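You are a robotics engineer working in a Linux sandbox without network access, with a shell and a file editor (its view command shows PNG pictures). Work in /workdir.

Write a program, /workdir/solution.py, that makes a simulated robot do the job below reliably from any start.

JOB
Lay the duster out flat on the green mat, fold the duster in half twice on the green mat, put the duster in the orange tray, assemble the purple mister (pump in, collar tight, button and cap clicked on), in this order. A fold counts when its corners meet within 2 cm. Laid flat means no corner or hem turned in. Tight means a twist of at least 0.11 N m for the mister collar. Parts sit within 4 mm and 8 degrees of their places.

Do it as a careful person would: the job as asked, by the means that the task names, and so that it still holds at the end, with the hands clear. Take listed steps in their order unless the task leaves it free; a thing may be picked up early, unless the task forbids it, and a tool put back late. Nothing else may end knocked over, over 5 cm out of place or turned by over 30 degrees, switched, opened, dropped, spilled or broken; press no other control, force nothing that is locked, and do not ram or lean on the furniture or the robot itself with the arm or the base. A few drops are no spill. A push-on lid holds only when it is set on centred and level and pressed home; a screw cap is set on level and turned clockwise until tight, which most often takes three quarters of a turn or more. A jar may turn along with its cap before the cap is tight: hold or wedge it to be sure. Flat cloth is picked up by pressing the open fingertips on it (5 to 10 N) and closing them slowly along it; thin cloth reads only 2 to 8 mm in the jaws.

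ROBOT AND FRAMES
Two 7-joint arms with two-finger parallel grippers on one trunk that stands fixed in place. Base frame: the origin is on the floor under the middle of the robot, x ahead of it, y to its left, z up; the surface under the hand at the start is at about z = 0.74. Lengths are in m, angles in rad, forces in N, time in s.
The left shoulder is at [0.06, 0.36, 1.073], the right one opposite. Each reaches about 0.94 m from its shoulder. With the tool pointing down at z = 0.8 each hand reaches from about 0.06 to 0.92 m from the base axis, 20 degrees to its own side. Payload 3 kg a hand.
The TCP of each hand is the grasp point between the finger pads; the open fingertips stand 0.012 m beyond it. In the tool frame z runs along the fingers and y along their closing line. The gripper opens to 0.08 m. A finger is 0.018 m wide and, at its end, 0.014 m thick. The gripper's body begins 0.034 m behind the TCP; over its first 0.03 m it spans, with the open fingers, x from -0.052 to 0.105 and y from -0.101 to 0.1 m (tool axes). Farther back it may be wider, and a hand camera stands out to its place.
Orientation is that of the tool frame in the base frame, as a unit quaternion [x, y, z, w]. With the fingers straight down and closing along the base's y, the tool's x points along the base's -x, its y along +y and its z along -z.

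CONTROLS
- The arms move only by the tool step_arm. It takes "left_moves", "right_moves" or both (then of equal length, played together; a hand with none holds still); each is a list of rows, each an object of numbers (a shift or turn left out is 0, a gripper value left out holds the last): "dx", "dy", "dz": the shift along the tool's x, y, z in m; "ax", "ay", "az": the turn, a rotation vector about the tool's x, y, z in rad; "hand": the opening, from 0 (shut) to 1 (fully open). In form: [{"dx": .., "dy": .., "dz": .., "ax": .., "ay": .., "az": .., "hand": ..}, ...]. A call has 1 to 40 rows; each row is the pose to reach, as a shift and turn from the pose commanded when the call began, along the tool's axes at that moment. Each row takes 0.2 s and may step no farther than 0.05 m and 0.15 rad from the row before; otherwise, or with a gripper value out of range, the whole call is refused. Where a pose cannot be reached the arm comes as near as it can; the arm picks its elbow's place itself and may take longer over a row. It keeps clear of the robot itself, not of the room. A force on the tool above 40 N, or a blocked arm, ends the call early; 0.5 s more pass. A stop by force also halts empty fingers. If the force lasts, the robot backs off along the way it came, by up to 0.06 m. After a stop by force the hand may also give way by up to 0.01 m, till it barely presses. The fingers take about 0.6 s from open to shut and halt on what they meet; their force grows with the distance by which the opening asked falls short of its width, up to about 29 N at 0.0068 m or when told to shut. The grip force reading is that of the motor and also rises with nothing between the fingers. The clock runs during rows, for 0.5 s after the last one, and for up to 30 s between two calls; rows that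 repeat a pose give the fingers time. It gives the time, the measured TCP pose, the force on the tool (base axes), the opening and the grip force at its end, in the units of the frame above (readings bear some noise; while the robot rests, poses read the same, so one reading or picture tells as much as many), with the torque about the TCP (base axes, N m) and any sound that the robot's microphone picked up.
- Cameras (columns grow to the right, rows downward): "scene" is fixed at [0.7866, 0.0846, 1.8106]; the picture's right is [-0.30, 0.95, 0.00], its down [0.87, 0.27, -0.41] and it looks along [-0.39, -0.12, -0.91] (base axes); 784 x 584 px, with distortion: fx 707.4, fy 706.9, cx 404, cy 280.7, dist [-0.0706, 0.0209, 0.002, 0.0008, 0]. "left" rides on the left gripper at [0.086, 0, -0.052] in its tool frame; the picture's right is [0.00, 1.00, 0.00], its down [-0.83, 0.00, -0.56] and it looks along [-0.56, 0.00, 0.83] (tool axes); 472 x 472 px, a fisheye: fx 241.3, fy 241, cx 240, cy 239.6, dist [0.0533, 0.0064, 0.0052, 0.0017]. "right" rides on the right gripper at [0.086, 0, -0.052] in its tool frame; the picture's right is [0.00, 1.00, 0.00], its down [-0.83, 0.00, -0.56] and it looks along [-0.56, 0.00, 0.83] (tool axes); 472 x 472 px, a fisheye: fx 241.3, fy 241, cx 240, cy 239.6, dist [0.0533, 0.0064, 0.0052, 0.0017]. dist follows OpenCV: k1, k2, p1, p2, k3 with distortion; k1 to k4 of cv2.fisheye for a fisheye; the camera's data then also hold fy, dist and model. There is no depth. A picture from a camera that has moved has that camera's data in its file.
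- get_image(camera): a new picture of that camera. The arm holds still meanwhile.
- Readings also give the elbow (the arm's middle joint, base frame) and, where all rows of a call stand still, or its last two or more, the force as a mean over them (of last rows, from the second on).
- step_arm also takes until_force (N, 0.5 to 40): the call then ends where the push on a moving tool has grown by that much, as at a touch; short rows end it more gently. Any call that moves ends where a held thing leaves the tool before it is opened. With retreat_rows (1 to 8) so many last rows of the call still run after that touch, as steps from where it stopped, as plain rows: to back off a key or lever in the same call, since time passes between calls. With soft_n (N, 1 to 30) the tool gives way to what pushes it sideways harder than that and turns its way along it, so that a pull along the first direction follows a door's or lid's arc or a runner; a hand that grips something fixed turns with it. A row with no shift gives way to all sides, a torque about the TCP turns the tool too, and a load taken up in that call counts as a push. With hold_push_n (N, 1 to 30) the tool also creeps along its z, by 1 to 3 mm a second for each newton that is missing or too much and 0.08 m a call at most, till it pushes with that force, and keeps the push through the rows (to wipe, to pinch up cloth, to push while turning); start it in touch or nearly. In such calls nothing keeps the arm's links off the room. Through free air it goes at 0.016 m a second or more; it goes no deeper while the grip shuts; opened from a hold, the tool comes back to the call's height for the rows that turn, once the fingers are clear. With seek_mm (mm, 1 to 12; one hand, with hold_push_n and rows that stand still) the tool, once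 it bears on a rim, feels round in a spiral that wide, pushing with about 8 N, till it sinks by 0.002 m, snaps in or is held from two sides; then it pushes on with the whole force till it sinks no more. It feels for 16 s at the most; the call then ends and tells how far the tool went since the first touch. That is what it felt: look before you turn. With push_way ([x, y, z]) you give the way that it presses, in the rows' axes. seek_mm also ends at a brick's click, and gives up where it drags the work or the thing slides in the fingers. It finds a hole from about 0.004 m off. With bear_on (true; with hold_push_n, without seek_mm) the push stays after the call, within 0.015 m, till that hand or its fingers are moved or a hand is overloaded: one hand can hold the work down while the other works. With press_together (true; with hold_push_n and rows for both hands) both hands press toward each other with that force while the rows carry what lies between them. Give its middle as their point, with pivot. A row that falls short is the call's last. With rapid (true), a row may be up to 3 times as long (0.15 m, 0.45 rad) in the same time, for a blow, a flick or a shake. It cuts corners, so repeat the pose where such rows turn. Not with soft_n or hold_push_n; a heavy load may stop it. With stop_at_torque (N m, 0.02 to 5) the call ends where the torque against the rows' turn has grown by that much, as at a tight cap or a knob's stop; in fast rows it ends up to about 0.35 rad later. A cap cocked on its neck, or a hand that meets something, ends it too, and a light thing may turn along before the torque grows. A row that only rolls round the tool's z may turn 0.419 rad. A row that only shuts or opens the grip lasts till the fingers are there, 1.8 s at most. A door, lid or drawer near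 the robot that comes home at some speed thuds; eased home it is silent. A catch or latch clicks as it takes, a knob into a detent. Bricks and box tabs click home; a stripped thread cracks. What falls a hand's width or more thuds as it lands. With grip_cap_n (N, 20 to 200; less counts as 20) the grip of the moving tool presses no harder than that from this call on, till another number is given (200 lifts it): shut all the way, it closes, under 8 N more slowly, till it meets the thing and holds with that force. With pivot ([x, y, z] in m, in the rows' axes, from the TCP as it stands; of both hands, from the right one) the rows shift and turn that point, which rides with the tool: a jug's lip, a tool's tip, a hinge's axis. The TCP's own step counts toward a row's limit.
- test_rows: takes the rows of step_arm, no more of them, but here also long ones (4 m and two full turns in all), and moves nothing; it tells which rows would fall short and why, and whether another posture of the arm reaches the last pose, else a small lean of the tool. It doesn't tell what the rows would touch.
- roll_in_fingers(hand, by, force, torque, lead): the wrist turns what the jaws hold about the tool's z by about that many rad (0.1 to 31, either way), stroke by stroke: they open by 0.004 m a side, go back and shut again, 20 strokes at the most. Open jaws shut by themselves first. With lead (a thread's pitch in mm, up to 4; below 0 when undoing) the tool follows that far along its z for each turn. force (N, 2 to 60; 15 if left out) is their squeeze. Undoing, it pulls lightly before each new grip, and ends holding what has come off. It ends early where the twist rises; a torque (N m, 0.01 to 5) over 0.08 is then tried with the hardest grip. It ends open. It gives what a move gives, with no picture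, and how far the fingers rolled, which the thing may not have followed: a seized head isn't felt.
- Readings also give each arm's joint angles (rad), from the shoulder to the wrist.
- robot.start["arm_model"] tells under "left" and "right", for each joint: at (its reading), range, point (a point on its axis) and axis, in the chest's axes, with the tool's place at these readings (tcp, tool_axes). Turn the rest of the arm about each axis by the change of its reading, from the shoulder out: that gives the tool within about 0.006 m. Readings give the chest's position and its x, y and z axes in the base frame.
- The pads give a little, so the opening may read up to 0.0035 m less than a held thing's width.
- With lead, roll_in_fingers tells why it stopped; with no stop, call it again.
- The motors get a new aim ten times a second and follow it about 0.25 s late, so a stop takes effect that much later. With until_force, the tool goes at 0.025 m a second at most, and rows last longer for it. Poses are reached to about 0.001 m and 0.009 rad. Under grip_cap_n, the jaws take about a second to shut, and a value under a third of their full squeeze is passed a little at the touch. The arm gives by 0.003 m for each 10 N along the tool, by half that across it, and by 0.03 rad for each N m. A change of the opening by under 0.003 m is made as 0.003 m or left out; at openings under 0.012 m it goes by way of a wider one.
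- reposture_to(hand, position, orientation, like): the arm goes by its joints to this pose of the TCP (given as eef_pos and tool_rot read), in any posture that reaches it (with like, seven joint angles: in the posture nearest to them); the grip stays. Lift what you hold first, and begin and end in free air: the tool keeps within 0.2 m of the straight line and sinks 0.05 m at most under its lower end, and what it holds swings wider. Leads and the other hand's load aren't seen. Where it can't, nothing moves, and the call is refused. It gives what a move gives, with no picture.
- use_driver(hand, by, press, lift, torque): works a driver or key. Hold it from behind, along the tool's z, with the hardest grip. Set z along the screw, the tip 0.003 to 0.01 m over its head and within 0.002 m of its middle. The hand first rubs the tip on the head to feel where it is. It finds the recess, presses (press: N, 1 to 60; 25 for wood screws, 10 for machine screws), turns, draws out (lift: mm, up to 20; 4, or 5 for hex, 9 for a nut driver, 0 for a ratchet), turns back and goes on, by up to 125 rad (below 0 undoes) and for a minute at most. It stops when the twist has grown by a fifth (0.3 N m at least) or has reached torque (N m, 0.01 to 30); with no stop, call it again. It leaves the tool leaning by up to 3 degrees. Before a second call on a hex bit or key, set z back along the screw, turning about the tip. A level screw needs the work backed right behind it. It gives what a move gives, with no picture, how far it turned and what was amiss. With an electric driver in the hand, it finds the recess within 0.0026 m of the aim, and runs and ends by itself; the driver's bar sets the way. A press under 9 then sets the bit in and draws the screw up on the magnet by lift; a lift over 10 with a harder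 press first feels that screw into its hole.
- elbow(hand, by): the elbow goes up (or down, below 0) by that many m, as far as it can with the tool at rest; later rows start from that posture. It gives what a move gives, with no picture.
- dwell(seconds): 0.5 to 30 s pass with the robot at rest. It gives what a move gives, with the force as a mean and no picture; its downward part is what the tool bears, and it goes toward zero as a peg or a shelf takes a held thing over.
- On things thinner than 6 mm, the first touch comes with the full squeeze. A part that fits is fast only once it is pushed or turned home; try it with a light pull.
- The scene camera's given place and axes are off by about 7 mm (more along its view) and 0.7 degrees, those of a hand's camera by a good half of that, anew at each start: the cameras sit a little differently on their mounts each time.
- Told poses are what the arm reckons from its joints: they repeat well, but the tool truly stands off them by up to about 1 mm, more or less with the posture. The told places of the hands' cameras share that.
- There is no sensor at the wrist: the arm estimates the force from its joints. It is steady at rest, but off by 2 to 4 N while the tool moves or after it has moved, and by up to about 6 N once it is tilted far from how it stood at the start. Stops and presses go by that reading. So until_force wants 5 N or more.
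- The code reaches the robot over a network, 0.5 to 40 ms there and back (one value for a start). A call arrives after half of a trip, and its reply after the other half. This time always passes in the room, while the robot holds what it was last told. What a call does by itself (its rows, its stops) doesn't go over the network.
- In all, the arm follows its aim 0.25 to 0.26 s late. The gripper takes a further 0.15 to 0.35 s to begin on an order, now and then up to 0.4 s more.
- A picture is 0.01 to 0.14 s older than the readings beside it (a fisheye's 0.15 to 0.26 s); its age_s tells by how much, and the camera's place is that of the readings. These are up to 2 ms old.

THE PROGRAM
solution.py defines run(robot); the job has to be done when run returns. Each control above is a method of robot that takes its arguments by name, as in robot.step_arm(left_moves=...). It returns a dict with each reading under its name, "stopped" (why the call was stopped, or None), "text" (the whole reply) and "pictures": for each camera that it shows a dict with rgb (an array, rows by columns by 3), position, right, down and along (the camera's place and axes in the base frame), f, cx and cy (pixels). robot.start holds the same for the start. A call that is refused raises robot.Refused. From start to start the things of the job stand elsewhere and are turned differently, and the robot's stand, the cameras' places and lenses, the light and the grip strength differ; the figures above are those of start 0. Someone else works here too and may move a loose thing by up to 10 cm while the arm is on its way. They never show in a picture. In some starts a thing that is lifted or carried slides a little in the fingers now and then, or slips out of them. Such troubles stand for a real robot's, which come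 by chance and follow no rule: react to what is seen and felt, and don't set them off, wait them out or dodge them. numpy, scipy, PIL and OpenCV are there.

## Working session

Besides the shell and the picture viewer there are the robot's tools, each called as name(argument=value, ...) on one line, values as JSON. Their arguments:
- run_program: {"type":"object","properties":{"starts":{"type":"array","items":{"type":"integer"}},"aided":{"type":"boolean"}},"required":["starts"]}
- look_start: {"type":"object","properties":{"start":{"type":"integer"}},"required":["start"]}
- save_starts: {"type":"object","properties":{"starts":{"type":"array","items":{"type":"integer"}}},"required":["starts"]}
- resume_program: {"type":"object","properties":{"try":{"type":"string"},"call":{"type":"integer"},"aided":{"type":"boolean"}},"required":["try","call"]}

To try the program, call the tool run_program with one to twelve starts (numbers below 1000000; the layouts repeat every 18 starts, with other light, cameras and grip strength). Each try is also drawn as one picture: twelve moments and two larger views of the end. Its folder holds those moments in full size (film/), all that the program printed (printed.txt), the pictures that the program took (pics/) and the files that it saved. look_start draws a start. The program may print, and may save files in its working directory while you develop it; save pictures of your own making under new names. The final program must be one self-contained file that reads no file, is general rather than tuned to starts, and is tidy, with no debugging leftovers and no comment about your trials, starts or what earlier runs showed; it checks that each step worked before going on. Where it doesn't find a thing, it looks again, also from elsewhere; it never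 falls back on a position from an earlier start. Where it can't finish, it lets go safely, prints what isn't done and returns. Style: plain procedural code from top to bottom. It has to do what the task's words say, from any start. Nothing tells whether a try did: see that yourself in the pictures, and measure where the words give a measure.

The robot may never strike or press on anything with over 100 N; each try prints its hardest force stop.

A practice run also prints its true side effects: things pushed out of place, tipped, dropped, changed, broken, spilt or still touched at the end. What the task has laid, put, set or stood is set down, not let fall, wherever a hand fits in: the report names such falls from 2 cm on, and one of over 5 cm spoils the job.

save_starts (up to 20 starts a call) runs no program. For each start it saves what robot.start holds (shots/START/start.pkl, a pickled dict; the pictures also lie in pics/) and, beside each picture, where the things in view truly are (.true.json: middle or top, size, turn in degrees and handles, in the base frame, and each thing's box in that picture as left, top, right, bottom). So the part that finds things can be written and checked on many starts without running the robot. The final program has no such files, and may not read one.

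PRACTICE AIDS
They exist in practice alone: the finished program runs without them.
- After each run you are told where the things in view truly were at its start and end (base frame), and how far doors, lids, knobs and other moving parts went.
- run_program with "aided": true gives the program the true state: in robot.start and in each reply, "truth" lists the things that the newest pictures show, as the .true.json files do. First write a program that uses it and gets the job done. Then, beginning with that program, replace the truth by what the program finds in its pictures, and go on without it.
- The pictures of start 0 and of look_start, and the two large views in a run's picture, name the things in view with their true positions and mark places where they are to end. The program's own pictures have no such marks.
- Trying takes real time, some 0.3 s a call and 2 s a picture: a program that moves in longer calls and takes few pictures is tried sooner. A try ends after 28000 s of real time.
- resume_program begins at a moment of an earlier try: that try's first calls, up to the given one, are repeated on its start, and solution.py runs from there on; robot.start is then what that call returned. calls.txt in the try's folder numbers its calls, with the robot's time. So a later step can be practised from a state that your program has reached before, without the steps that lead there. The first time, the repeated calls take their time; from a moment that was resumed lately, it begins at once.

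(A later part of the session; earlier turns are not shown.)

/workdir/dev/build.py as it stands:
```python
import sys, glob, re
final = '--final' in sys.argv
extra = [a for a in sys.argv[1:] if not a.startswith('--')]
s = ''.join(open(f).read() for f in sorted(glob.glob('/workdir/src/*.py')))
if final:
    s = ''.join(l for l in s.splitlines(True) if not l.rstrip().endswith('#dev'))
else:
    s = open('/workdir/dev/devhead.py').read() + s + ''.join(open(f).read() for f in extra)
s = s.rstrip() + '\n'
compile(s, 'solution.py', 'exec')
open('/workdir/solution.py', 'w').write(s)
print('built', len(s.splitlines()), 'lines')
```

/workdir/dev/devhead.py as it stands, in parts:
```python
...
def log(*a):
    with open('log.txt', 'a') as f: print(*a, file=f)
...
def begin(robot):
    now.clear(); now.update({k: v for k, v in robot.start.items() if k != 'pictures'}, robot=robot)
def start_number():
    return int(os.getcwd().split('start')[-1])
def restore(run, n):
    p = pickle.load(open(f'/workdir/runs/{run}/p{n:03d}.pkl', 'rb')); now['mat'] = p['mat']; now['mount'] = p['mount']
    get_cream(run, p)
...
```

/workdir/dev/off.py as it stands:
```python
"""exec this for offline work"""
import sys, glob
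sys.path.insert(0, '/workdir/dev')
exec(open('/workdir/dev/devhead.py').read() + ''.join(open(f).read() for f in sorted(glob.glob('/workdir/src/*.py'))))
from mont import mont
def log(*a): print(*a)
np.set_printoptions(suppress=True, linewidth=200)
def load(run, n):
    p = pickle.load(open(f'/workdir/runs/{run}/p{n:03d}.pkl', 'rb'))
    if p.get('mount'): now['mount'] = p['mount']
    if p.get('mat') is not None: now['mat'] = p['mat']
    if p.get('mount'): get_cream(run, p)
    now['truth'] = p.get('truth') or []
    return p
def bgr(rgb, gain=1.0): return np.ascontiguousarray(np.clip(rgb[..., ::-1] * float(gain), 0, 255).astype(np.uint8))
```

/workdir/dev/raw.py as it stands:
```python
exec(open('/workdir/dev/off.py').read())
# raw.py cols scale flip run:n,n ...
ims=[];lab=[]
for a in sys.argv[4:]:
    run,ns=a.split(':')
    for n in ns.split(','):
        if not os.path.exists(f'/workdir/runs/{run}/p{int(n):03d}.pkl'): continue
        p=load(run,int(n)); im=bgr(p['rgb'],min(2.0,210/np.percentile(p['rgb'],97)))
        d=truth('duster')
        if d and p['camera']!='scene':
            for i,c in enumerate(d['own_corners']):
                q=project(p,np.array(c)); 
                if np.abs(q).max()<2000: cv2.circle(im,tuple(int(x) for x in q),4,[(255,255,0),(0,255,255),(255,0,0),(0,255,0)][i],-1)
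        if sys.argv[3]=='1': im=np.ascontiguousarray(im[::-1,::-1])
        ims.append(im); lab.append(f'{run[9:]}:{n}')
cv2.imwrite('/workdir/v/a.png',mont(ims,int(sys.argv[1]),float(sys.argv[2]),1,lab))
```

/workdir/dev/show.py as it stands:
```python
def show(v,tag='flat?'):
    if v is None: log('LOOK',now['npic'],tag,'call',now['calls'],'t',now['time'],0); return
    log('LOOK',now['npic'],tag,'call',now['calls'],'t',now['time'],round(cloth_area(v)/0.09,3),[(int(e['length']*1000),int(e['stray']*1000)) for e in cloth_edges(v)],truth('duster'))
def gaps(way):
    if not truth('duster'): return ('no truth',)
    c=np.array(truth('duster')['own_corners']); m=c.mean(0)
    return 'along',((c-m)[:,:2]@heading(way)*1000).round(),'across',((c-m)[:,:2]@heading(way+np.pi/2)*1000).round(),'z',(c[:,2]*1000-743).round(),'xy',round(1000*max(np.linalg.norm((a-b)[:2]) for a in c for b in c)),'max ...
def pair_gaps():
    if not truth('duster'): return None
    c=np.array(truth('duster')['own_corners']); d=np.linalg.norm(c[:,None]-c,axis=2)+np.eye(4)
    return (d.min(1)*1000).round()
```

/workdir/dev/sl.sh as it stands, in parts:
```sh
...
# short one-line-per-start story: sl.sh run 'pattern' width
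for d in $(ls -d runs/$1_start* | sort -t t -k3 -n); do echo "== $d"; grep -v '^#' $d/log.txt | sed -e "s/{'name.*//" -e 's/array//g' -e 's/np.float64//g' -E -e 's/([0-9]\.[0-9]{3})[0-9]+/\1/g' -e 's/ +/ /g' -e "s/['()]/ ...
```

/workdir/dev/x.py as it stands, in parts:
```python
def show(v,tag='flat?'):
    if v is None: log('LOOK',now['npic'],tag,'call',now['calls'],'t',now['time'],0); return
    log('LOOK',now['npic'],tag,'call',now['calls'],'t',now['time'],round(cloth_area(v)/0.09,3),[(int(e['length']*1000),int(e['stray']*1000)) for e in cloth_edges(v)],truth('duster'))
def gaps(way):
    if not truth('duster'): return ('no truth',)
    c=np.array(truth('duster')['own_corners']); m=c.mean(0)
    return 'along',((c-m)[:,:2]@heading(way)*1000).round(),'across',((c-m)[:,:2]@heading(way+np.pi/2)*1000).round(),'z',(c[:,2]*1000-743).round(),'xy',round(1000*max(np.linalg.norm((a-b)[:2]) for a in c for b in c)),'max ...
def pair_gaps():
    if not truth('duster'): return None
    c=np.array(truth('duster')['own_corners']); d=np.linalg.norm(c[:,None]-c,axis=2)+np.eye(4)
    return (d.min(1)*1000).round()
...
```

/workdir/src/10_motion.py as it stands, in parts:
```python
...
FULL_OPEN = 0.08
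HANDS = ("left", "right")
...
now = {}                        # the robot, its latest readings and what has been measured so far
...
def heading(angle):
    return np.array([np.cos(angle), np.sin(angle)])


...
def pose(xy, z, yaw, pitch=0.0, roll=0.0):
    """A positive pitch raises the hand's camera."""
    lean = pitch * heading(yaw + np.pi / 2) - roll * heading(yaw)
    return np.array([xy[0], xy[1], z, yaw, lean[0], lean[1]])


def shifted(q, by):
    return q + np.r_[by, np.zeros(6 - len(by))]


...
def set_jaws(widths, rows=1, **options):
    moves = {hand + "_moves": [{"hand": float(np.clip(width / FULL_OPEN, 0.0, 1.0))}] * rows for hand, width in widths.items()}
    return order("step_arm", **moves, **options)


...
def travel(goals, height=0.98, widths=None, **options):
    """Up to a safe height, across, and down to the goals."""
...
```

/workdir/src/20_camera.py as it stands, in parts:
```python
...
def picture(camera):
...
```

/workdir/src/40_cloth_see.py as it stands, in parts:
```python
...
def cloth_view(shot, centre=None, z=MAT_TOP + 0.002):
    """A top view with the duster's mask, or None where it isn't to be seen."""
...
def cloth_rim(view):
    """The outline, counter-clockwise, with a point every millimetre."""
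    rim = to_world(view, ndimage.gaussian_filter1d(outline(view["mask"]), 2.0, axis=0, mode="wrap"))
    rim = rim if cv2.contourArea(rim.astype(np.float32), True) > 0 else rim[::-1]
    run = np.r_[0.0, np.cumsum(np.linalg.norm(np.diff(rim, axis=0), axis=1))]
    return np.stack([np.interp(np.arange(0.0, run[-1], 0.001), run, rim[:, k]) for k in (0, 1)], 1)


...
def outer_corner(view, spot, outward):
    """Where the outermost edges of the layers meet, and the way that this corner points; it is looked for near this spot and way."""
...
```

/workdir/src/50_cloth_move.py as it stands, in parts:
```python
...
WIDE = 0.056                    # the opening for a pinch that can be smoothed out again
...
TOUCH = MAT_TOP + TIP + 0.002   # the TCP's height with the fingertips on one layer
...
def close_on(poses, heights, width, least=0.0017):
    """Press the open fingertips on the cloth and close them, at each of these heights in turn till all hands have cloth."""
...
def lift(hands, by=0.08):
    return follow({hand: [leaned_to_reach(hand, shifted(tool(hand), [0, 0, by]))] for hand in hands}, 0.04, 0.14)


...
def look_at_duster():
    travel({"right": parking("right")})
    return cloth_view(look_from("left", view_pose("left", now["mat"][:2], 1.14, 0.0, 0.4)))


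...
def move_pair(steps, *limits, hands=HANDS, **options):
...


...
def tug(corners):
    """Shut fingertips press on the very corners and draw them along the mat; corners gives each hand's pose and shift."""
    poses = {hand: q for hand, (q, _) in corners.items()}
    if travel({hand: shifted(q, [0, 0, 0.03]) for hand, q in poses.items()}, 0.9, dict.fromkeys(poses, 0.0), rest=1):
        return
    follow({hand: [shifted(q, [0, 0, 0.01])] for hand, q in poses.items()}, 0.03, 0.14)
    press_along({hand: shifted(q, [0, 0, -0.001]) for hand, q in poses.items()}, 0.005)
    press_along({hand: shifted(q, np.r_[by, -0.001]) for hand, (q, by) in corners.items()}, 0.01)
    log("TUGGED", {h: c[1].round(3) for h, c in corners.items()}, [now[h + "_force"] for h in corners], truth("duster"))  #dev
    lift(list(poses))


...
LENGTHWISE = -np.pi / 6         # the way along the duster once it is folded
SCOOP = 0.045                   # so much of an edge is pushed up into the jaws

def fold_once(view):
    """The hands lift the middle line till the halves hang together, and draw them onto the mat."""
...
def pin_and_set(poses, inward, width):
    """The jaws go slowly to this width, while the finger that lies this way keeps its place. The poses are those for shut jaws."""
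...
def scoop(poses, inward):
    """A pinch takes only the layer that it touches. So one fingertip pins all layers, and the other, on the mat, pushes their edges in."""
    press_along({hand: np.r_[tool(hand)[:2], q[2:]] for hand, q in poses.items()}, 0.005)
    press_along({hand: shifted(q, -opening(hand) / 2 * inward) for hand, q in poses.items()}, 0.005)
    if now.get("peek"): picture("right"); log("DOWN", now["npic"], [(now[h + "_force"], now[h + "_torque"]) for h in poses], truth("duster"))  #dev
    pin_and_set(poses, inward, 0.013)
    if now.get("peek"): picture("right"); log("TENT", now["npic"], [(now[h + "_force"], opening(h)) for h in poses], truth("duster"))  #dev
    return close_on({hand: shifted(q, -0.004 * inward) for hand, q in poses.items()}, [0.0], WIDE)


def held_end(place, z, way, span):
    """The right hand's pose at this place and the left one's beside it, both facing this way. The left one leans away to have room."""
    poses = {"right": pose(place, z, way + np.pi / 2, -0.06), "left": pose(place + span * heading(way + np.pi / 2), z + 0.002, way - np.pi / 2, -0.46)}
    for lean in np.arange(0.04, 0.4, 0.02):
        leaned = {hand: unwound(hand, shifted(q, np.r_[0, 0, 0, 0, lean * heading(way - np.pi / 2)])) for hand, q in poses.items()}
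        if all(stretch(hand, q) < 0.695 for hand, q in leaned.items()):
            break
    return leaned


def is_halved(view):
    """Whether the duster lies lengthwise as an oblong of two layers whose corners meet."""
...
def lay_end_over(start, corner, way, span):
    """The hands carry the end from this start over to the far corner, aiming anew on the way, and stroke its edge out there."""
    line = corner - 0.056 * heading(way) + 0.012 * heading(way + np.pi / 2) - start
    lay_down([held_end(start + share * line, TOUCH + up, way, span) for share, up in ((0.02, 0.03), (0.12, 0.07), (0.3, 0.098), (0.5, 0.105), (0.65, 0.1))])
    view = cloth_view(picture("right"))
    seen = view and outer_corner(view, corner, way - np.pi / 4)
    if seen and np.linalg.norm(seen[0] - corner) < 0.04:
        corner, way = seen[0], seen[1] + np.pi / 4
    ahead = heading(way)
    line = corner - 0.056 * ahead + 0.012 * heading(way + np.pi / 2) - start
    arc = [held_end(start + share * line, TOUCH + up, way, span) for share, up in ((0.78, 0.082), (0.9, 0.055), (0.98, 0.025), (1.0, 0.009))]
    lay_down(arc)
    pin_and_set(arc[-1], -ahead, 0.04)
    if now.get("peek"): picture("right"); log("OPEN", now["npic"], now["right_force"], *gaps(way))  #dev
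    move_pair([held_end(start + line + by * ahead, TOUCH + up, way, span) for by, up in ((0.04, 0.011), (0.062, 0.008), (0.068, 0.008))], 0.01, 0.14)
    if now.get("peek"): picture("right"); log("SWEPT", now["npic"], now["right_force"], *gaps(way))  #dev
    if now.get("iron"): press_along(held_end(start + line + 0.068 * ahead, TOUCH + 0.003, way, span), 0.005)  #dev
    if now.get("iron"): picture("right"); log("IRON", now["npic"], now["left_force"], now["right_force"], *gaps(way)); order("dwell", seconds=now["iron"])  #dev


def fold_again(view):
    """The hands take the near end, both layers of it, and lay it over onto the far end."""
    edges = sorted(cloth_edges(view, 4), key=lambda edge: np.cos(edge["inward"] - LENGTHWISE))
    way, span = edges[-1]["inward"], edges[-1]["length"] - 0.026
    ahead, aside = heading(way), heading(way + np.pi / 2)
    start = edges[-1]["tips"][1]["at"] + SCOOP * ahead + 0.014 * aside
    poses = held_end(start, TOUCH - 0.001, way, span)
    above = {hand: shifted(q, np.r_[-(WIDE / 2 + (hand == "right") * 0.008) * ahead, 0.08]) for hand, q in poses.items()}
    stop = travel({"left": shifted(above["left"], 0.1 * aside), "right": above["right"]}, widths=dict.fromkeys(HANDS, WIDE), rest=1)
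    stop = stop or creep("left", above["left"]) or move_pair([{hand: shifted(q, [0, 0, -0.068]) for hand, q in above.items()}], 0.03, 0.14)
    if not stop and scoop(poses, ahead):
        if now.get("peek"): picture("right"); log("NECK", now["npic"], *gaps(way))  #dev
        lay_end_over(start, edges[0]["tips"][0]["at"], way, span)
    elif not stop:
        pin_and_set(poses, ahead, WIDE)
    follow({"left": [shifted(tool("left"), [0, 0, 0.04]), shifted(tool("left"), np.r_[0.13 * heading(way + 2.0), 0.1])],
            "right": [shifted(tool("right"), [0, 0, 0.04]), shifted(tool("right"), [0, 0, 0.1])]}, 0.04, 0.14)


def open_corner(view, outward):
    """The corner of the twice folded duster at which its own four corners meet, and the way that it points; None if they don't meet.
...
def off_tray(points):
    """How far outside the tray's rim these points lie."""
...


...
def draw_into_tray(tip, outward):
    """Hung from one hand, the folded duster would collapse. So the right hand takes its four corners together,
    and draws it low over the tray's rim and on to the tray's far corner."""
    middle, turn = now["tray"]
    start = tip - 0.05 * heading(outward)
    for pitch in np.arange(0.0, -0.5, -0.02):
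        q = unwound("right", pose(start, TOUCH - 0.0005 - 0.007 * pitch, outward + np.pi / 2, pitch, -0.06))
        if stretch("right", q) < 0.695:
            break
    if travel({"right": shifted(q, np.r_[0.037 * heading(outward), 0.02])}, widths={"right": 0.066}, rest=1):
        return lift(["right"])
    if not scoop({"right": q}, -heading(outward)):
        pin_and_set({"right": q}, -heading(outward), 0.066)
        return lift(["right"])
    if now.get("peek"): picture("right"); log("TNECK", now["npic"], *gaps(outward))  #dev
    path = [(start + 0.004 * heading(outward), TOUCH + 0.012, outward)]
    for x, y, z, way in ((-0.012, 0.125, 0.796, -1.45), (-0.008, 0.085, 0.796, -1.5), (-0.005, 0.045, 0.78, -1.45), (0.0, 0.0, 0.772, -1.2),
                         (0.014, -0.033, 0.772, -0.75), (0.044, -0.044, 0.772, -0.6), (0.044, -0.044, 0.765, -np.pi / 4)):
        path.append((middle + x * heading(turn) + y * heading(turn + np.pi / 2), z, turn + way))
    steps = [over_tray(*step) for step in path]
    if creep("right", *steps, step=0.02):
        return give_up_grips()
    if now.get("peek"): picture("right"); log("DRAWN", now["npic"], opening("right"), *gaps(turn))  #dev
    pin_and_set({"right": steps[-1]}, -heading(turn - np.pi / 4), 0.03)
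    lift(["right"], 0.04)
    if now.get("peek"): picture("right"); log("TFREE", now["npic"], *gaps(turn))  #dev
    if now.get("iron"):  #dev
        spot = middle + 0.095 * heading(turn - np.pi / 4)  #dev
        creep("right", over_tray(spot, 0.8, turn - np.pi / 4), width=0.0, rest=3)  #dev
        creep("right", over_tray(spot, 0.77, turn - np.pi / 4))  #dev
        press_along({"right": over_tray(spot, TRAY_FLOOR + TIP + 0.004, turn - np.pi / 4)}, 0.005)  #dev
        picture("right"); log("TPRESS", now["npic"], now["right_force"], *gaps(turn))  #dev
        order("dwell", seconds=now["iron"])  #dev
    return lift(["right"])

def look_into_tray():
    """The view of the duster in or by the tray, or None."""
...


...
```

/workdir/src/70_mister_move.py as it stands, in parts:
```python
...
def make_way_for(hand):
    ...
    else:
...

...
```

View /workdir/v/a.png

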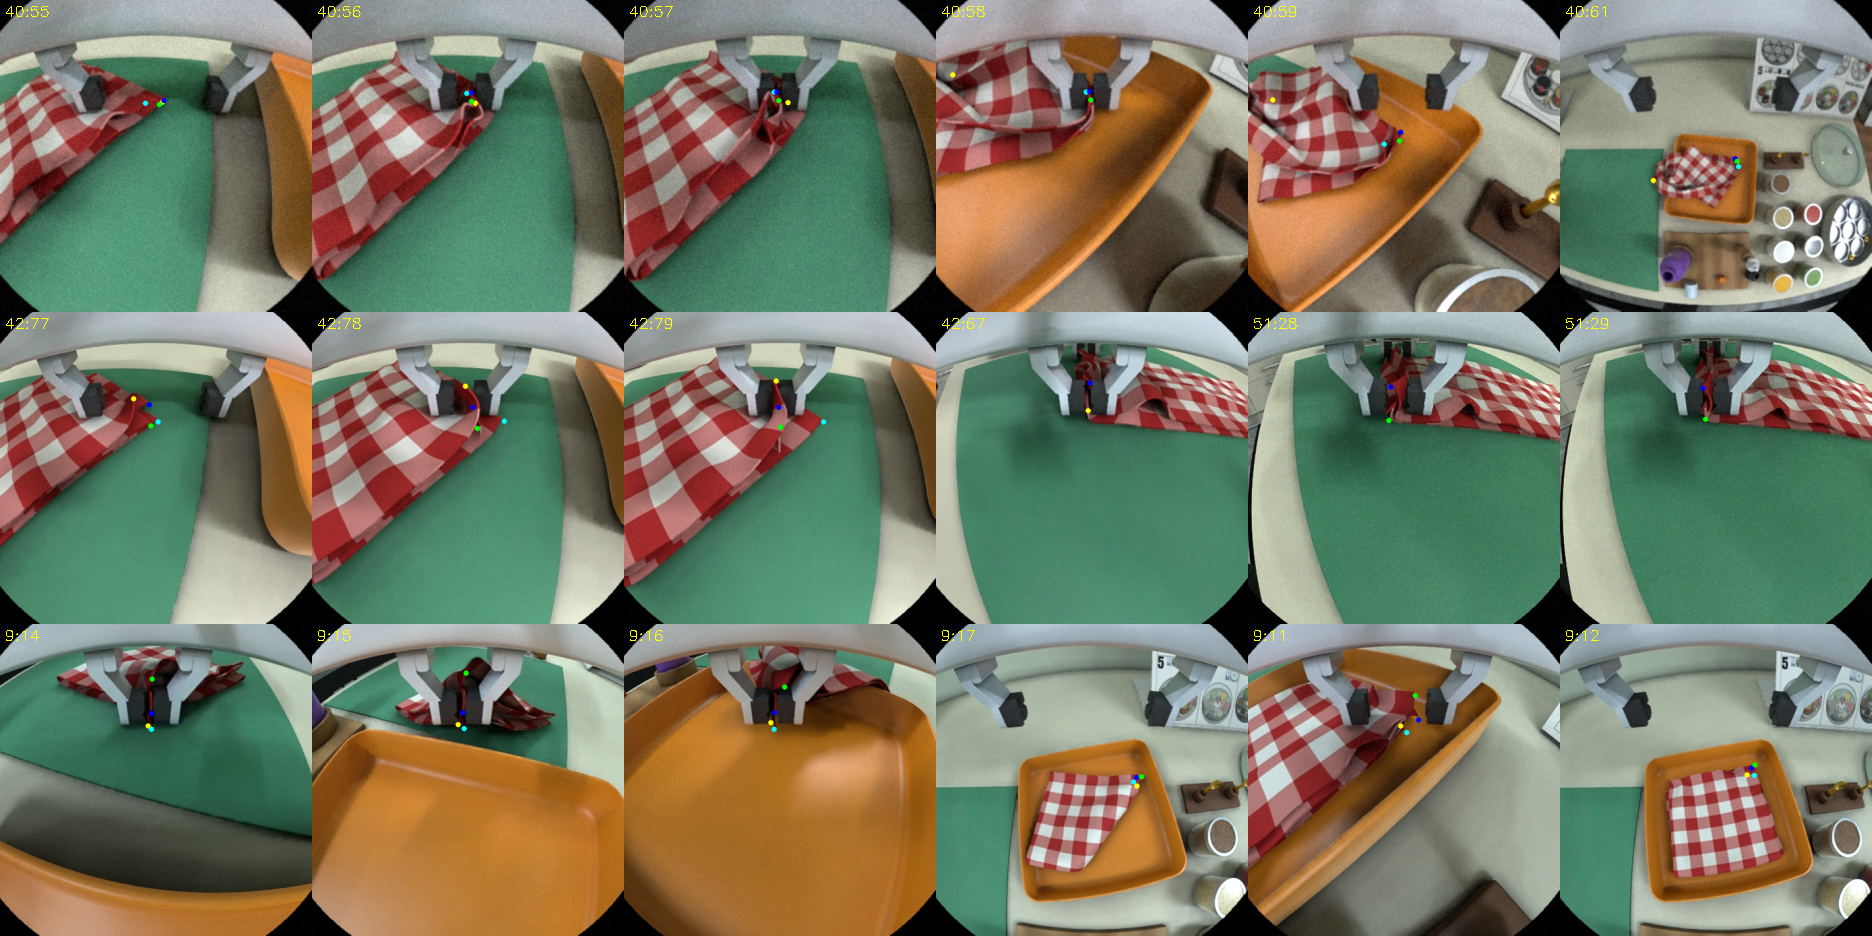

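```bash
cd /workdir; echo; awk '/^LOOK 21 /{f=1} f{print} /^LOOK 22 /{exit}' runs/090_start41/log.txt | cut -c1-300
```

```text
LOOK 21 flat? call 102 t 134.0 0.713 [(215, 27), (289, 11), (222, 3), (299, 11)] {'name': 'duster', 'centre': [0.564, 0.189, 0.749], 'corners': [[0.445, 0.051, 0.744], [0.657, 0.047, 0.762], [0.644, 0.321, 0.747], [0.437, 0.341, 0.748]], 'top_z': 0.783, 'own_corners': [[0.648, 0.039, 0.758], [0.657,
STROKES tug 0.085 {'right': (array([ 0.65,  0.04,  0.76,  1.6 ,  0.01, -0.17]), array([0.089, 0.014])), 'left': (array([ 0.64,  0.31,  0.76, -1.54,  0.1 ,  0.  ]), array([0.082, 0.032]))}
#103 t=137.0 (3s) reposture_to n0 {'hand': 'left', 'position': [0.6352683454398538, 0.3110495309006846, 0.9], 'like': [0.1042702261311939, 0.3278316650936373, -0.0013624916279045868, 2.104197216745305, -0.14867209259651243, 0.7280505748610084, -1.3290916295192197], 'orientation': [0.6967603812646956
#104 t=139.7 (4s) reposture_to n0 {'hand': 'right', 'position': [0.6526760350200506, 0.0434515775907815, 0.9], 'like': [0.6108478502494549, 0.6378311802822317, 0.0015237258153563687, 1.636528790229294, -0.1439443545449043, 0.7274954565549987, -0.8843765202022312], 'orientation': [0.713781618012622, 
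#105 t=140.8 (2s)  n3  L [0.6358, 0.3113, 0.7863] [-1.54, 0.1, 0.0] F[0.1, 2.3, 1.0] w0.0015 J[0.1, 0.6, 0.0, 2.1, -0.2, 0.5, -1.3] R [0.6533, 0.0427, 0.7877] [1.59, 0.01, -0.18] F[1.3, -0.1, -0.7] w0.0 J[0.6, 0.8, 0.0, 1.6, -0.2, 0.6, -0.8] | stops so far: 1, the hardest at 40 N
#106 t=141.7 (3s)  n1  L [0.6348, 0.3107, 0.7686] [-1.55, 0.1, 0.0] F[1.6, 1.3, 3.8] w0.0015 J[0.1, 0.6, -0.0, 2.1, -0.2, 0.5, -1.3] R [0.6518, 0.044, 0.7679] [1.6, 0.01, -0.17] F[1.2, 0.4, 0.2] w0.0 J[0.6, 0.9, 0.0, 1.6, -0.2, 0.5, -0.8] | stops so far: 1, the hardest at 40 N
#107 t=143.2 (5s)  n4  L [0.6366, 0.3078, 0.7605] [-1.55, 0.1, -0.0] F[-1.7, -3.0, 16.0] w0.0015 J[0.1, 0.6, -0.0, 2.1, -0.2, 0.5, -1.3] R [0.6528, 0.0431, 0.7585] [1.59, 0.01, -0.18] F[1.8, 0.5, 2.6] w0.0 J[0.6, 0.9, 0.0, 1.6, -0.2, 0.5, -0.8] | stops so far: 1, the hardest at 40 N
#108 t=145.0 (6s)  n10  L [0.68, 0.3299, 0.7592] [-1.54, 0.1, 0.01] F[1.0, -0.1, 3.2] w0.0015 J[0.0, 0.7, 0.0, 1.9, -0.2, 0.6, -1.3] R [0.7026, 0.0503, 0.7578] [1.6, 0.0, -0.16] F[1.2, 1.0, -0.1] w0.0 J[0.6, 1.0, 0.0, 1.3, -0.2, 0.7, -0.9] | stops so far: 2, the hardest at 40 N stopped in row 7 (lef
#109 t=146.5 (6s)  n5  L [0.7172, 0.3423, 0.7589] [-1.55, 0.1, 0.0] F[-6.2, -1.4, 12.7] w0.0015 J[0.0, 0.8, 0.0, 1.7, -0.2, 0.6, -1.4] R [0.7414, 0.0576, 0.7573] [1.6, 0.0, -0.17] F[1.8, 0.3, 0.0] w0.0 J[0.5, 1.2, 0.0, 1.0, -0.2, 0.8, -0.9] | stops so far: 2, the hardest at 40 N
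TUGGED {'right': array([0.089, 0.014]), 'left': array([0.082, 0.032])} [[1.8, 0.3, 0.0], [-6.2, -1.4, 12.7]] {'name': 'duster', 'centre': [0.595, 0.211, 0.748], 'corners': [[0.447, 0.075, 0.744], [0.72, 0.065, 0.748], [0.738, 0.335, 0.744], [0.468, 0.37, 0.747]], 'top_z': 0.775, 'own_corners': [[0.7
#110 t=147.6 (4s)  n2  L [0.7176, 0.3433, 0.8345] [-1.55, 0.1, 0.0] F[-1.7, -1.1, 2.4] w0.0015 J[0.0, 0.6, 0.0, 1.8, -0.2, 0.7, -1.4] R [0.7417, 0.058, 0.8372] [1.6, 0.0, -0.17] F[2.6, 1.3, 0.5] w0.0 J[0.5, 1.0, 0.1, 1.1, -0.2, 0.9, -0.9] | stops so far: 2, the hardest at 40 N
#111 t=148.6 (4s)  n2  R [0.7415, 0.0569, 0.9806] [1.6, 0.01, -0.17] F[1.8, 0.6, -0.7] w0.0 J[0.5, 0.8, 0.1, 1.1, -0.2, 1.1, -1.0] | stops so far: 2, the hardest at 40 N
#112 t=151.9 (13s) reposture_to n0 {'hand': 'right', 'position': [0.4, -0.25201476721750893, 1.08], 'like': [0.30818796643610447, -0.6072358145621124, -0.0003290011843839541, 2.627611318517469, -9.023021015227466e-05, 1.121240123291589, 0.3079899549814067], 'orientation': [0.0, 1.0, 0.0, 0.0]} R [0.
#113 t=152.6 (2s)  n1  R [0.4006, -0.252, 1.0798] [0.01, -0.01, 0.01] F[2.3, 0.3, 0.5] w0.0 J[0.3, -0.6, 0.0, 2.6, 0.0, 1.1, 0.3] | stops so far: 2, the hardest at 40 N
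#114 t=153.7 (4s)  n2  L [0.7172, 0.3434, 0.9808] [-1.55, 0.1, -0.01] F[2.5, -0.4, 0.8] w0.0015 J[-0.0, 0.4, 0.1, 1.7, -0.2, 1.0, -1.4] | stops so far: 2, the hardest at 40 N
#115 t=156.6 (13s) reposture_to n0 {'hand': 'left', 'position': [0.6333108002196872, 0.16798523278249108, 1.058614850873306], 'like': [0.2845627801002005, 0.4415506349533022, -0.0005820851603723601, 1.4463148222739082, 0.10991061006045219, 1.6390123274542903, 0.2700425958163535], 'orientation': [0.0
#116 t=158.1 (6s)  n2  L [0.6332, 0.1684, 1.059] [-0.0, 0.0, 0.4] F[-0.1, -0.3, -0.8] w0.08 J[0.3, 0.4, -0.0, 1.4, 0.1, 1.6, 0.3] | stops so far: 2, the hardest at 40 N
#117 image left -> p022
LOOK 22 flat? call 117 t 158.1 0.245 [(209, 28), (184, 40), (128, 42), (49, 7)] {'name': 'duster', 'centre': [0.633, 0.176, 0.761], 'corners': [[0.525, 0.221, 0.749], [0.579, 0.137, 0.754], [0.702, 0.11, 0.76], [0.655, 0.266, 0.748]], 'top_z': 0.806, 'own_corners': [[0.647, 0.196, 0.744], [0.631, 0.
```

```bash
cd /workdir; for d in runs/090_start*; do grep -E "^APEX [0-9]+ \[\]" $d/log.txt | awk -v d=${d#runs/} '{printf "%s:%s ", d, $2}'; done; echo; python3 dev/raw.py 6 0.62 1 $(for d in runs/090_start*; do grep -E "^APEX [0-9]+ \[\]" $d/log.txt | awk -v d=${d#runs/} '{printf "%s:%s ", d, $2}'; done) 090_start41:22 090_start43:40 090_start49:35,38 090_start50:30,33,68,71 090_start53:32,35 090_start51:49,52
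```

```text
090_start38:36 090_start38:43 090_start40:19 090_start41:75 090_start43:82 090_start47:18 090_start50:77 090_start51:58 090_start53:25 090_start53:41 090_start53:48 
```

View /workdir/v/a.png

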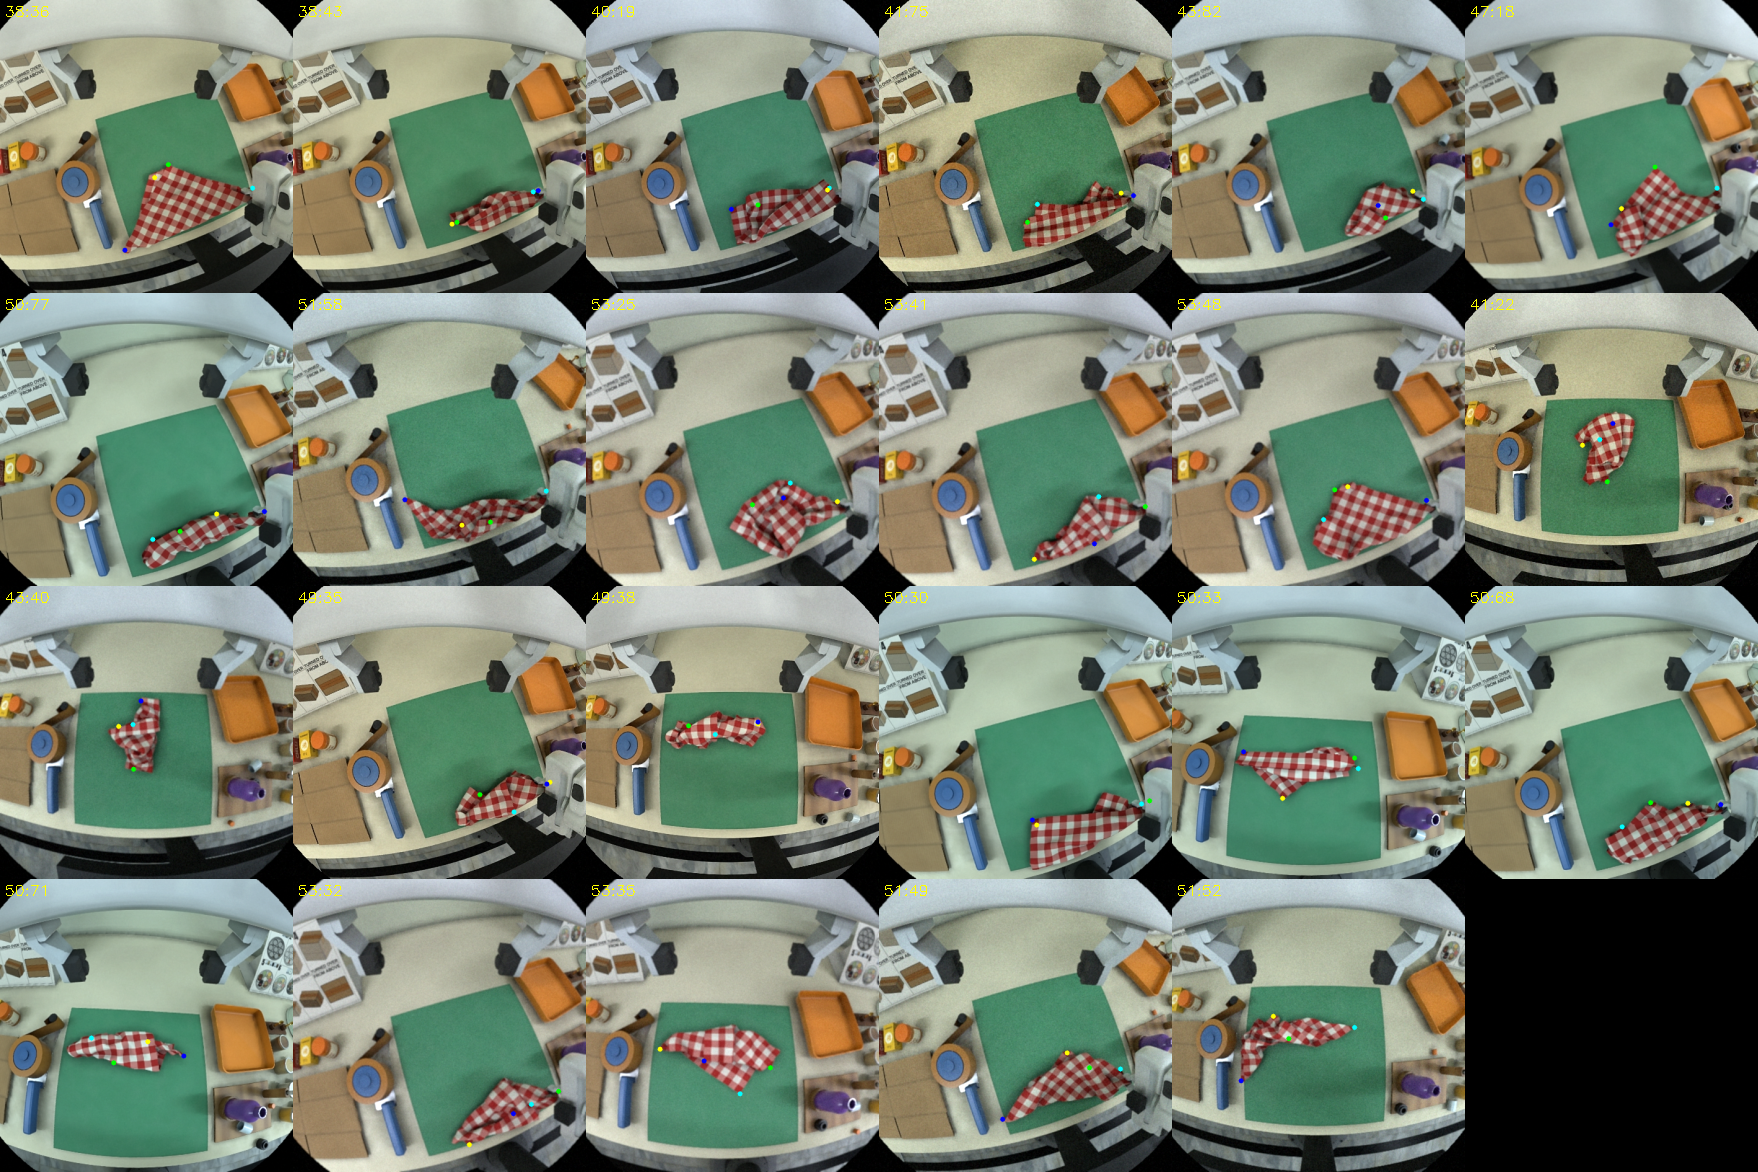

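```bash
cd /workdir; cp src/50_cloth_move.py dev/old50k.py; python3 - <<'E'
p='src/50_cloth_move.py'; s=open(p).read()
def rep(a,b,n=1):
    global s
    assert s.count(a)==n,(a,s.count(a)); s=s.replace(a,b)
rep("SCOOP = 0.045                   # so much","SCOOP = 0.066                   # so much")
rep("""    return close_on({hand: shifted(q, -0.004 * inward) for hand, q in poses.items()}, [0.0], WIDE)""",
    """    return close_on({hand: shifted(q, -0.004 * inward) for hand, q in poses.items()}, [0.0], FULL_OPEN)""")
rep("""    line = corner - 0.056 * heading(way) + 0.012""","""    line = corner - (SCOOP + 0.011) * heading(way) + 0.012""")
rep("""((0.02, 0.03), (0.12, 0.07), (0.3, 0.098), (0.5, 0.105), (0.65, 0.1))""","""((0.02, 0.025), (0.12, 0.055), (0.3, 0.077), (0.5, 0.083), (0.65, 0.08))""")
rep("""    line = corner - 0.056 * ahead + 0.012""","""    line = corner - (SCOOP + 0.011) * ahead + 0.012""")
rep("""((0.78, 0.082), (0.9, 0.055), (0.98, 0.025), (1.0, 0.009))""","""((0.78, 0.066), (0.9, 0.045), (0.98, 0.022), (1.0, 0.009))""")
rep("""    move_pair([held_end(start + line + by * ahead, TOUCH + up, way, span) for by, up in ((0.04, 0.011), (0.062, 0.008), (0.068, 0.008))], 0.01, 0.14)
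""","""    if now.get("peek"): move_pair([held_end(start + line + 0.045 * ahead, TOUCH + 0.011, way, span)], 0.01, 0.14); picture("right")  #dev
    move_pair([held_end(start + line + (SCOOP + by) * ahead, TOUCH + up, way, span) for by, up in ((-0.005, 0.011), (0.017, 0.008), (0.023, 0.008))], 0.01, 0.14)
""")
s=''.join(l for l in s.splitlines(True) if not ('now.get("iron")' in l and 'held_end' in l) and not 'log("IRON"' in l)
rep("""-(WIDE / 2 + (hand == "right") * 0.008) * ahead""","""-(FULL_OPEN / 2 + (hand == "right") * 0.008) * ahead""")
rep("""widths=dict.fromkeys(HANDS, WIDE), rest=1)
    stop = stop or creep""","""widths=dict.fromkeys(HANDS, FULL_OPEN), rest=1)
    stop = stop or creep""")
rep("pin_and_set(poses, ahead, WIDE)","pin_and_set(poses, ahead, FULL_OPEN)")
rep("start = tip - 0.05 * heading(outward)","start = tip - SCOOP * heading(outward)")
rep("pose(start, TOUCH - 0.0005 - 0.007 * pitch, outward + np.pi / 2, pitch, -0.06)","pose(start, TOUCH - 0.003 - 0.007 * pitch, outward + np.pi / 2, pitch, -0.06)")
rep("""np.r_[0.037 * heading(outward), 0.02])}, widths={"right": 0.066}""","""np.r_[0.043 * heading(outward), 0.025])}, widths={"right": FULL_OPEN}""")
rep("""-heading(outward), 0.066)""","""-heading(outward), FULL_OPEN)""")
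rep("""((-0.012, 0.125, 0.796, -1.45), (-0.008, 0.085, 0.796, -1.5), (-0.005, 0.045, 0.78, -1.45), (0.0, 0.0, 0.772, -1.2),
                         (0.014, -0.033, 0.772, -0.75), (0.044, -0.044, 0.772, -0.6), (0.044, -0.044, 0.765, -np.pi / 4))""",
"""((-0.014, 0.14, 0.805, -1.45), (-0.012, 0.075, 0.805, -1.5), (-0.01, 0.04, 0.785, -1.45), (-0.006, 0.003, 0.774, -1.2),
                         (0.007, -0.027, 0.772, -0.75), (0.036, -0.036, 0.772, -0.6), (0.036, -0.036, 0.765, -np.pi / 4))""")
a=s.index('    if now.get("iron"):  #dev'); b=s.index('    return lift(["right"])\n\n\ndef look_into_tray')
s=s[:a]+s[b:]
rep("""    if travel({hand: shifted(q, [0, 0, 0.03]) for hand, q in poses.items()}, 0.9, dict.fromkeys(poses, 0.0), rest=1):
        return
""","""    set_jaws(dict.fromkeys(poses, 0.0))
    if travel({hand: shifted(q, [0, 0, 0.03]) for hand, q in poses.items()}, 0.9):
        return
""")
open(p,'w').write(s)
E
cat > dev/e40.py <<'E'
def run(robot):
    begin(robot); restore('050_start%d'%start_number(),12); now['peek']=1
    now['tray']=(np.array([0.7646,-0.209]),0.157); now['bottle']=np.array([0.5408,-0.1372,0.874,0.0,0.0,1.0])
    v=cloth_view(picture('left')); show(v)
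    fold_once(v)
    v=look_at_duster(); show(v,'fold1'); log('RESULT fold1',now['npic'],is_halved(v),pair_gaps())
    fold_again(v)
    v=look_at_duster(); show(v,'fold2')
    log('RESULT fold2',now['npic'],'call',now['calls'],*gaps(LENGTHWISE),open_corner(v,LENGTHWISE-np.pi/4))
    if gaps(0)[-3]>30: return
    out=LENGTHWISE-np.pi/4
    make_way_for('right')
    draw_into_tray(*outer_corner(v,cloth_rim(v).mean(0)+0.1*heading(out),out))
    v=look_into_tray(); log('RESULT tray',now['npic'],'call',now['calls'],v and off_tray(cloth_rim(v)).max().round(3),*gaps(now['tray'][1]),v and open_corner(v,now['tray'][1]-np.pi/4))
E
cat dev/show.py dev/mh.py dev/e40.py > dev/x.py; python3 dev/build.py dev/x.py
```

```text
built 2086 lines
```

resume_program(try="050_start9", call=153, aided=true)

```text
start 9: the program ran to its end; ended at 356 s after 81 calls; force stops 0; side effects: none; picture: runs/091_start9/film.png
truly, at the start (base frame, m): duster middle [0.632, 0.084, 0.76], its own corners [[0.596, 0.028, 0.744], [0.551, 0.072, 0.774], [0.686, 0.109, 0.744], [0.741, 0.04, 0.744]], 24% lying open; green mat top [0.625, 0.118, 0.743], turned 90.0 degrees; duster tray top [0.766, -0.209, 0.744], turned -81.0 degrees; mister pump middle [0.559, -0.285, 0.817], turned -90.0 degrees; mister collar middle [0.422, -0.099, 0.752], turned 136.0 degrees; spray button middle [0.459, -0.221, 0.756], turned 178.0 degrees; mister cap middle [0.508, -0.305, 0.762], turned -110.0 degrees; salt pot middle [0.555, -0.375, 0.767], turned 90.0 degrees; turmeric pot middle [0.475, -0.375, 0.767], turned 90.0 degrees; coriander pot middle [0.635, -0.375, 0.767], turned 90.0 degrees; pepper pot middle [0.555, -0.457, 0.767], turned 90.0 degrees; cardamom pot middle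 [0.475, -0.457, 0.767], turned 90.0 degrees; mister bottle middle [0.54, -0.138, 0.81], turned -90.0 degrees; chilli pot middle [0.635, -0.457, 0.767], turned 90.0 degrees; mister board middle [0.525, -0.2, 0.786], turned -90.0 degrees; cumin pot middle [0.715, -0.375, 0.767], turned 90.0 degrees
truly, at the end (base frame, m): duster middle [0.758, -0.212, 0.75], its own corners [[0.814, -0.244, 0.745], [0.817, -0.252, 0.748], [0.837, -0.261, 0.772], [0.823, -0.255, 0.781]], 26% lying open; green mat top [0.625, 0.118, 0.743], turned 90.0 degrees; duster tray top [0.766, -0.209, 0.744], turned -81.0 degrees; mister pump middle [0.559, -0.285, 0.817], turned -90.0 degrees; mister collar middle [0.422, -0.099, 0.752], turned 136.0 degrees; spray button middle [0.459, -0.221, 0.756], turned 178.0 degrees; mister cap middle [0.508, -0.305, 0.762], turned -110.0 degrees; orange tray middle [0.766, -0.209, 0.757], turned -81.0 degrees; spice spoon middle [0.786, -0.38, 0.779], turned -90.0 degrees; brown carton back bottom flap middle [0.496, 0.57, 0.751], turned to 0.0 degrees (shut 90.0, open 0.0); brown carton right bottom flap middle [0.5, 0.54, 0.744], turned to -0.0 degrees (shut 90.0, open 0.0); cumin pot middle [0.715, -0.375, 0.767], turned 90.0 degrees; mister bottle middle [0.54, -0.138, 0.81], turned -90.0 degrees; coriander pot middle [0.635, -0.375, 0.767], turned 90.0 degrees; spice spoon middle [0.786, -0.45, 0.779], turned -90.0 degrees; brown carton back wall middle [0.585, 0.57, 0.751], turned to 178.0 degrees (shut 90.0, open 0.0)
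truly, parts that move: brown carton right wall turns from 90 (shut) to 0 (open) degrees: 2 at the start, 2 to 2 on the way, 2 at the end; brown carton right top flap turns from 90 (shut) to 0 (open) degrees: -0 at the start, -0 to -0 on the way, -0 at the end; brown carton right bottom flap turns from 90 (shut) to 0 (open) degrees: -0 at the start, -0 to -0 on the way, -0 at the end; brown carton back wall turns from 90 (shut) to 0 (open) degrees: 178 at the start, 178 to 178 on the way, 178 at the end; brown carton back bottom flap turns from 90 (shut) to 0 (open) degrees: 0 at the start, 0 to 0 on the way, 0 at the end; brown carton back top flap turns from 90 (shut) to 0 (open) degrees: 0 at the start, 0 to 0 on the way, 0 at the end; brown carton front bottom flap turns from 90 (shut) to 0 (open) degrees: 0 at the start, 0 to 0 on the way, 0 at the end
```

```bash
cd /workdir; r=$(ls runs | tail -1); echo $r; grep -E "^(RESULT|NECK|OPEN|SWEPT|TNECK|DRAWN|TFREE|MEET|DOWN|TENT|PINCH)" runs/$r/log.txt | sed "s/{'name.*//" | cut -c1-220; python3 dev/raw.py 6 0.66 1 $r:$(seq -s, 4 24)
```

```text
091_start9
PINCH -0.002 [('left', 0.7571, 0.0029, 7.4), ('right', 0.7571, 0.0024, 4.3)]
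RESULT fold1 4 True [3. 3. 4. 4.]
DOWN 5 [([-6.4, 2.5, 4.8], [-0.17, 0.18, 0.06]), ([-2.7, 2.9, 10.6], [0.05, 0.29, 0.19])] 
TENT 6 [([-0.7, -1.5, 3.3], 0.0114), ([-1.7, 2.4, 5.3], 0.0125)] 
PINCH 0.0 [('right', 0.7577, 0.0051, 4.1), ('left', 0.7591, 0.007, 4.9)]
NECK 7 along [ 123.  120. -122. -121.] across [ 1. -0. -1.  0.] z [1. 1. 6. 1.] xy 244 max 244
OPEN 13 [-0.7, 0.0, -2.0] along [ 28.  24. -19. -33.] across [ 3.  1. -4. -1.] z [ 1.  1. 14. 10.] xy 61 max 62
SWEPT 15 [-1.2, 1.5, -0.2] along [-5.  2.  5. -1.] across [ 0. -4. -4.  8.] z [1. 1. 5. 6.] xy 14 max 14
MEET 16 0.66 5 158.7 7.8
MEET 16 0.79 3 161.0 4.2
RESULT fold2 16 call 58 along [-4.  2.  6. -4.] across [ 1. -2. -3.  5.] z [ 1.  1.  7. 20.] xy 13 max 21 (array([ 0.72591039, -0.05752639]), np.float64(-1.2889969389957465))
DOWN 17 [([-2.6, -7.5, 10.2], [-0.65, -0.35, -0.16])] 
TENT 18 [([2.0, -1.5, 8.3], 0.0134)] 
PINCH 0.0 [('right', 0.758, 0.0046, 8.4)]
TNECK 19 along [  2.   3.   5. -10.] across [-1.  1. -2.  3.] z [ 1.  3. 39. 35.] xy 16 max 38
DRAWN 20 0.0046 along [ 1.  3.  1. -5.] across [-2. -1. -5.  9.] z [ 7.  9. 46. 41.] xy 15 max 39
TFREE 21 along [-7. -5. 13. -1.] across [10.  2. -9. -2.] z [ 2.  5. 30. 39.] xy 28 max 40
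MEET 22 0.8 0 151.6 9.3
MEET 22 0.71 2 157.4 2.9
RESULT tray 22 call 81 -0.025 along [-7. -6. 13. -0.] across [ 10.   2. -10.  -2.] z [ 2.  5. 29. 38.] xy 29 max 39 (array([ 0.84653705, -0.27316576]), np.float64(-0.6367427636928483))
```

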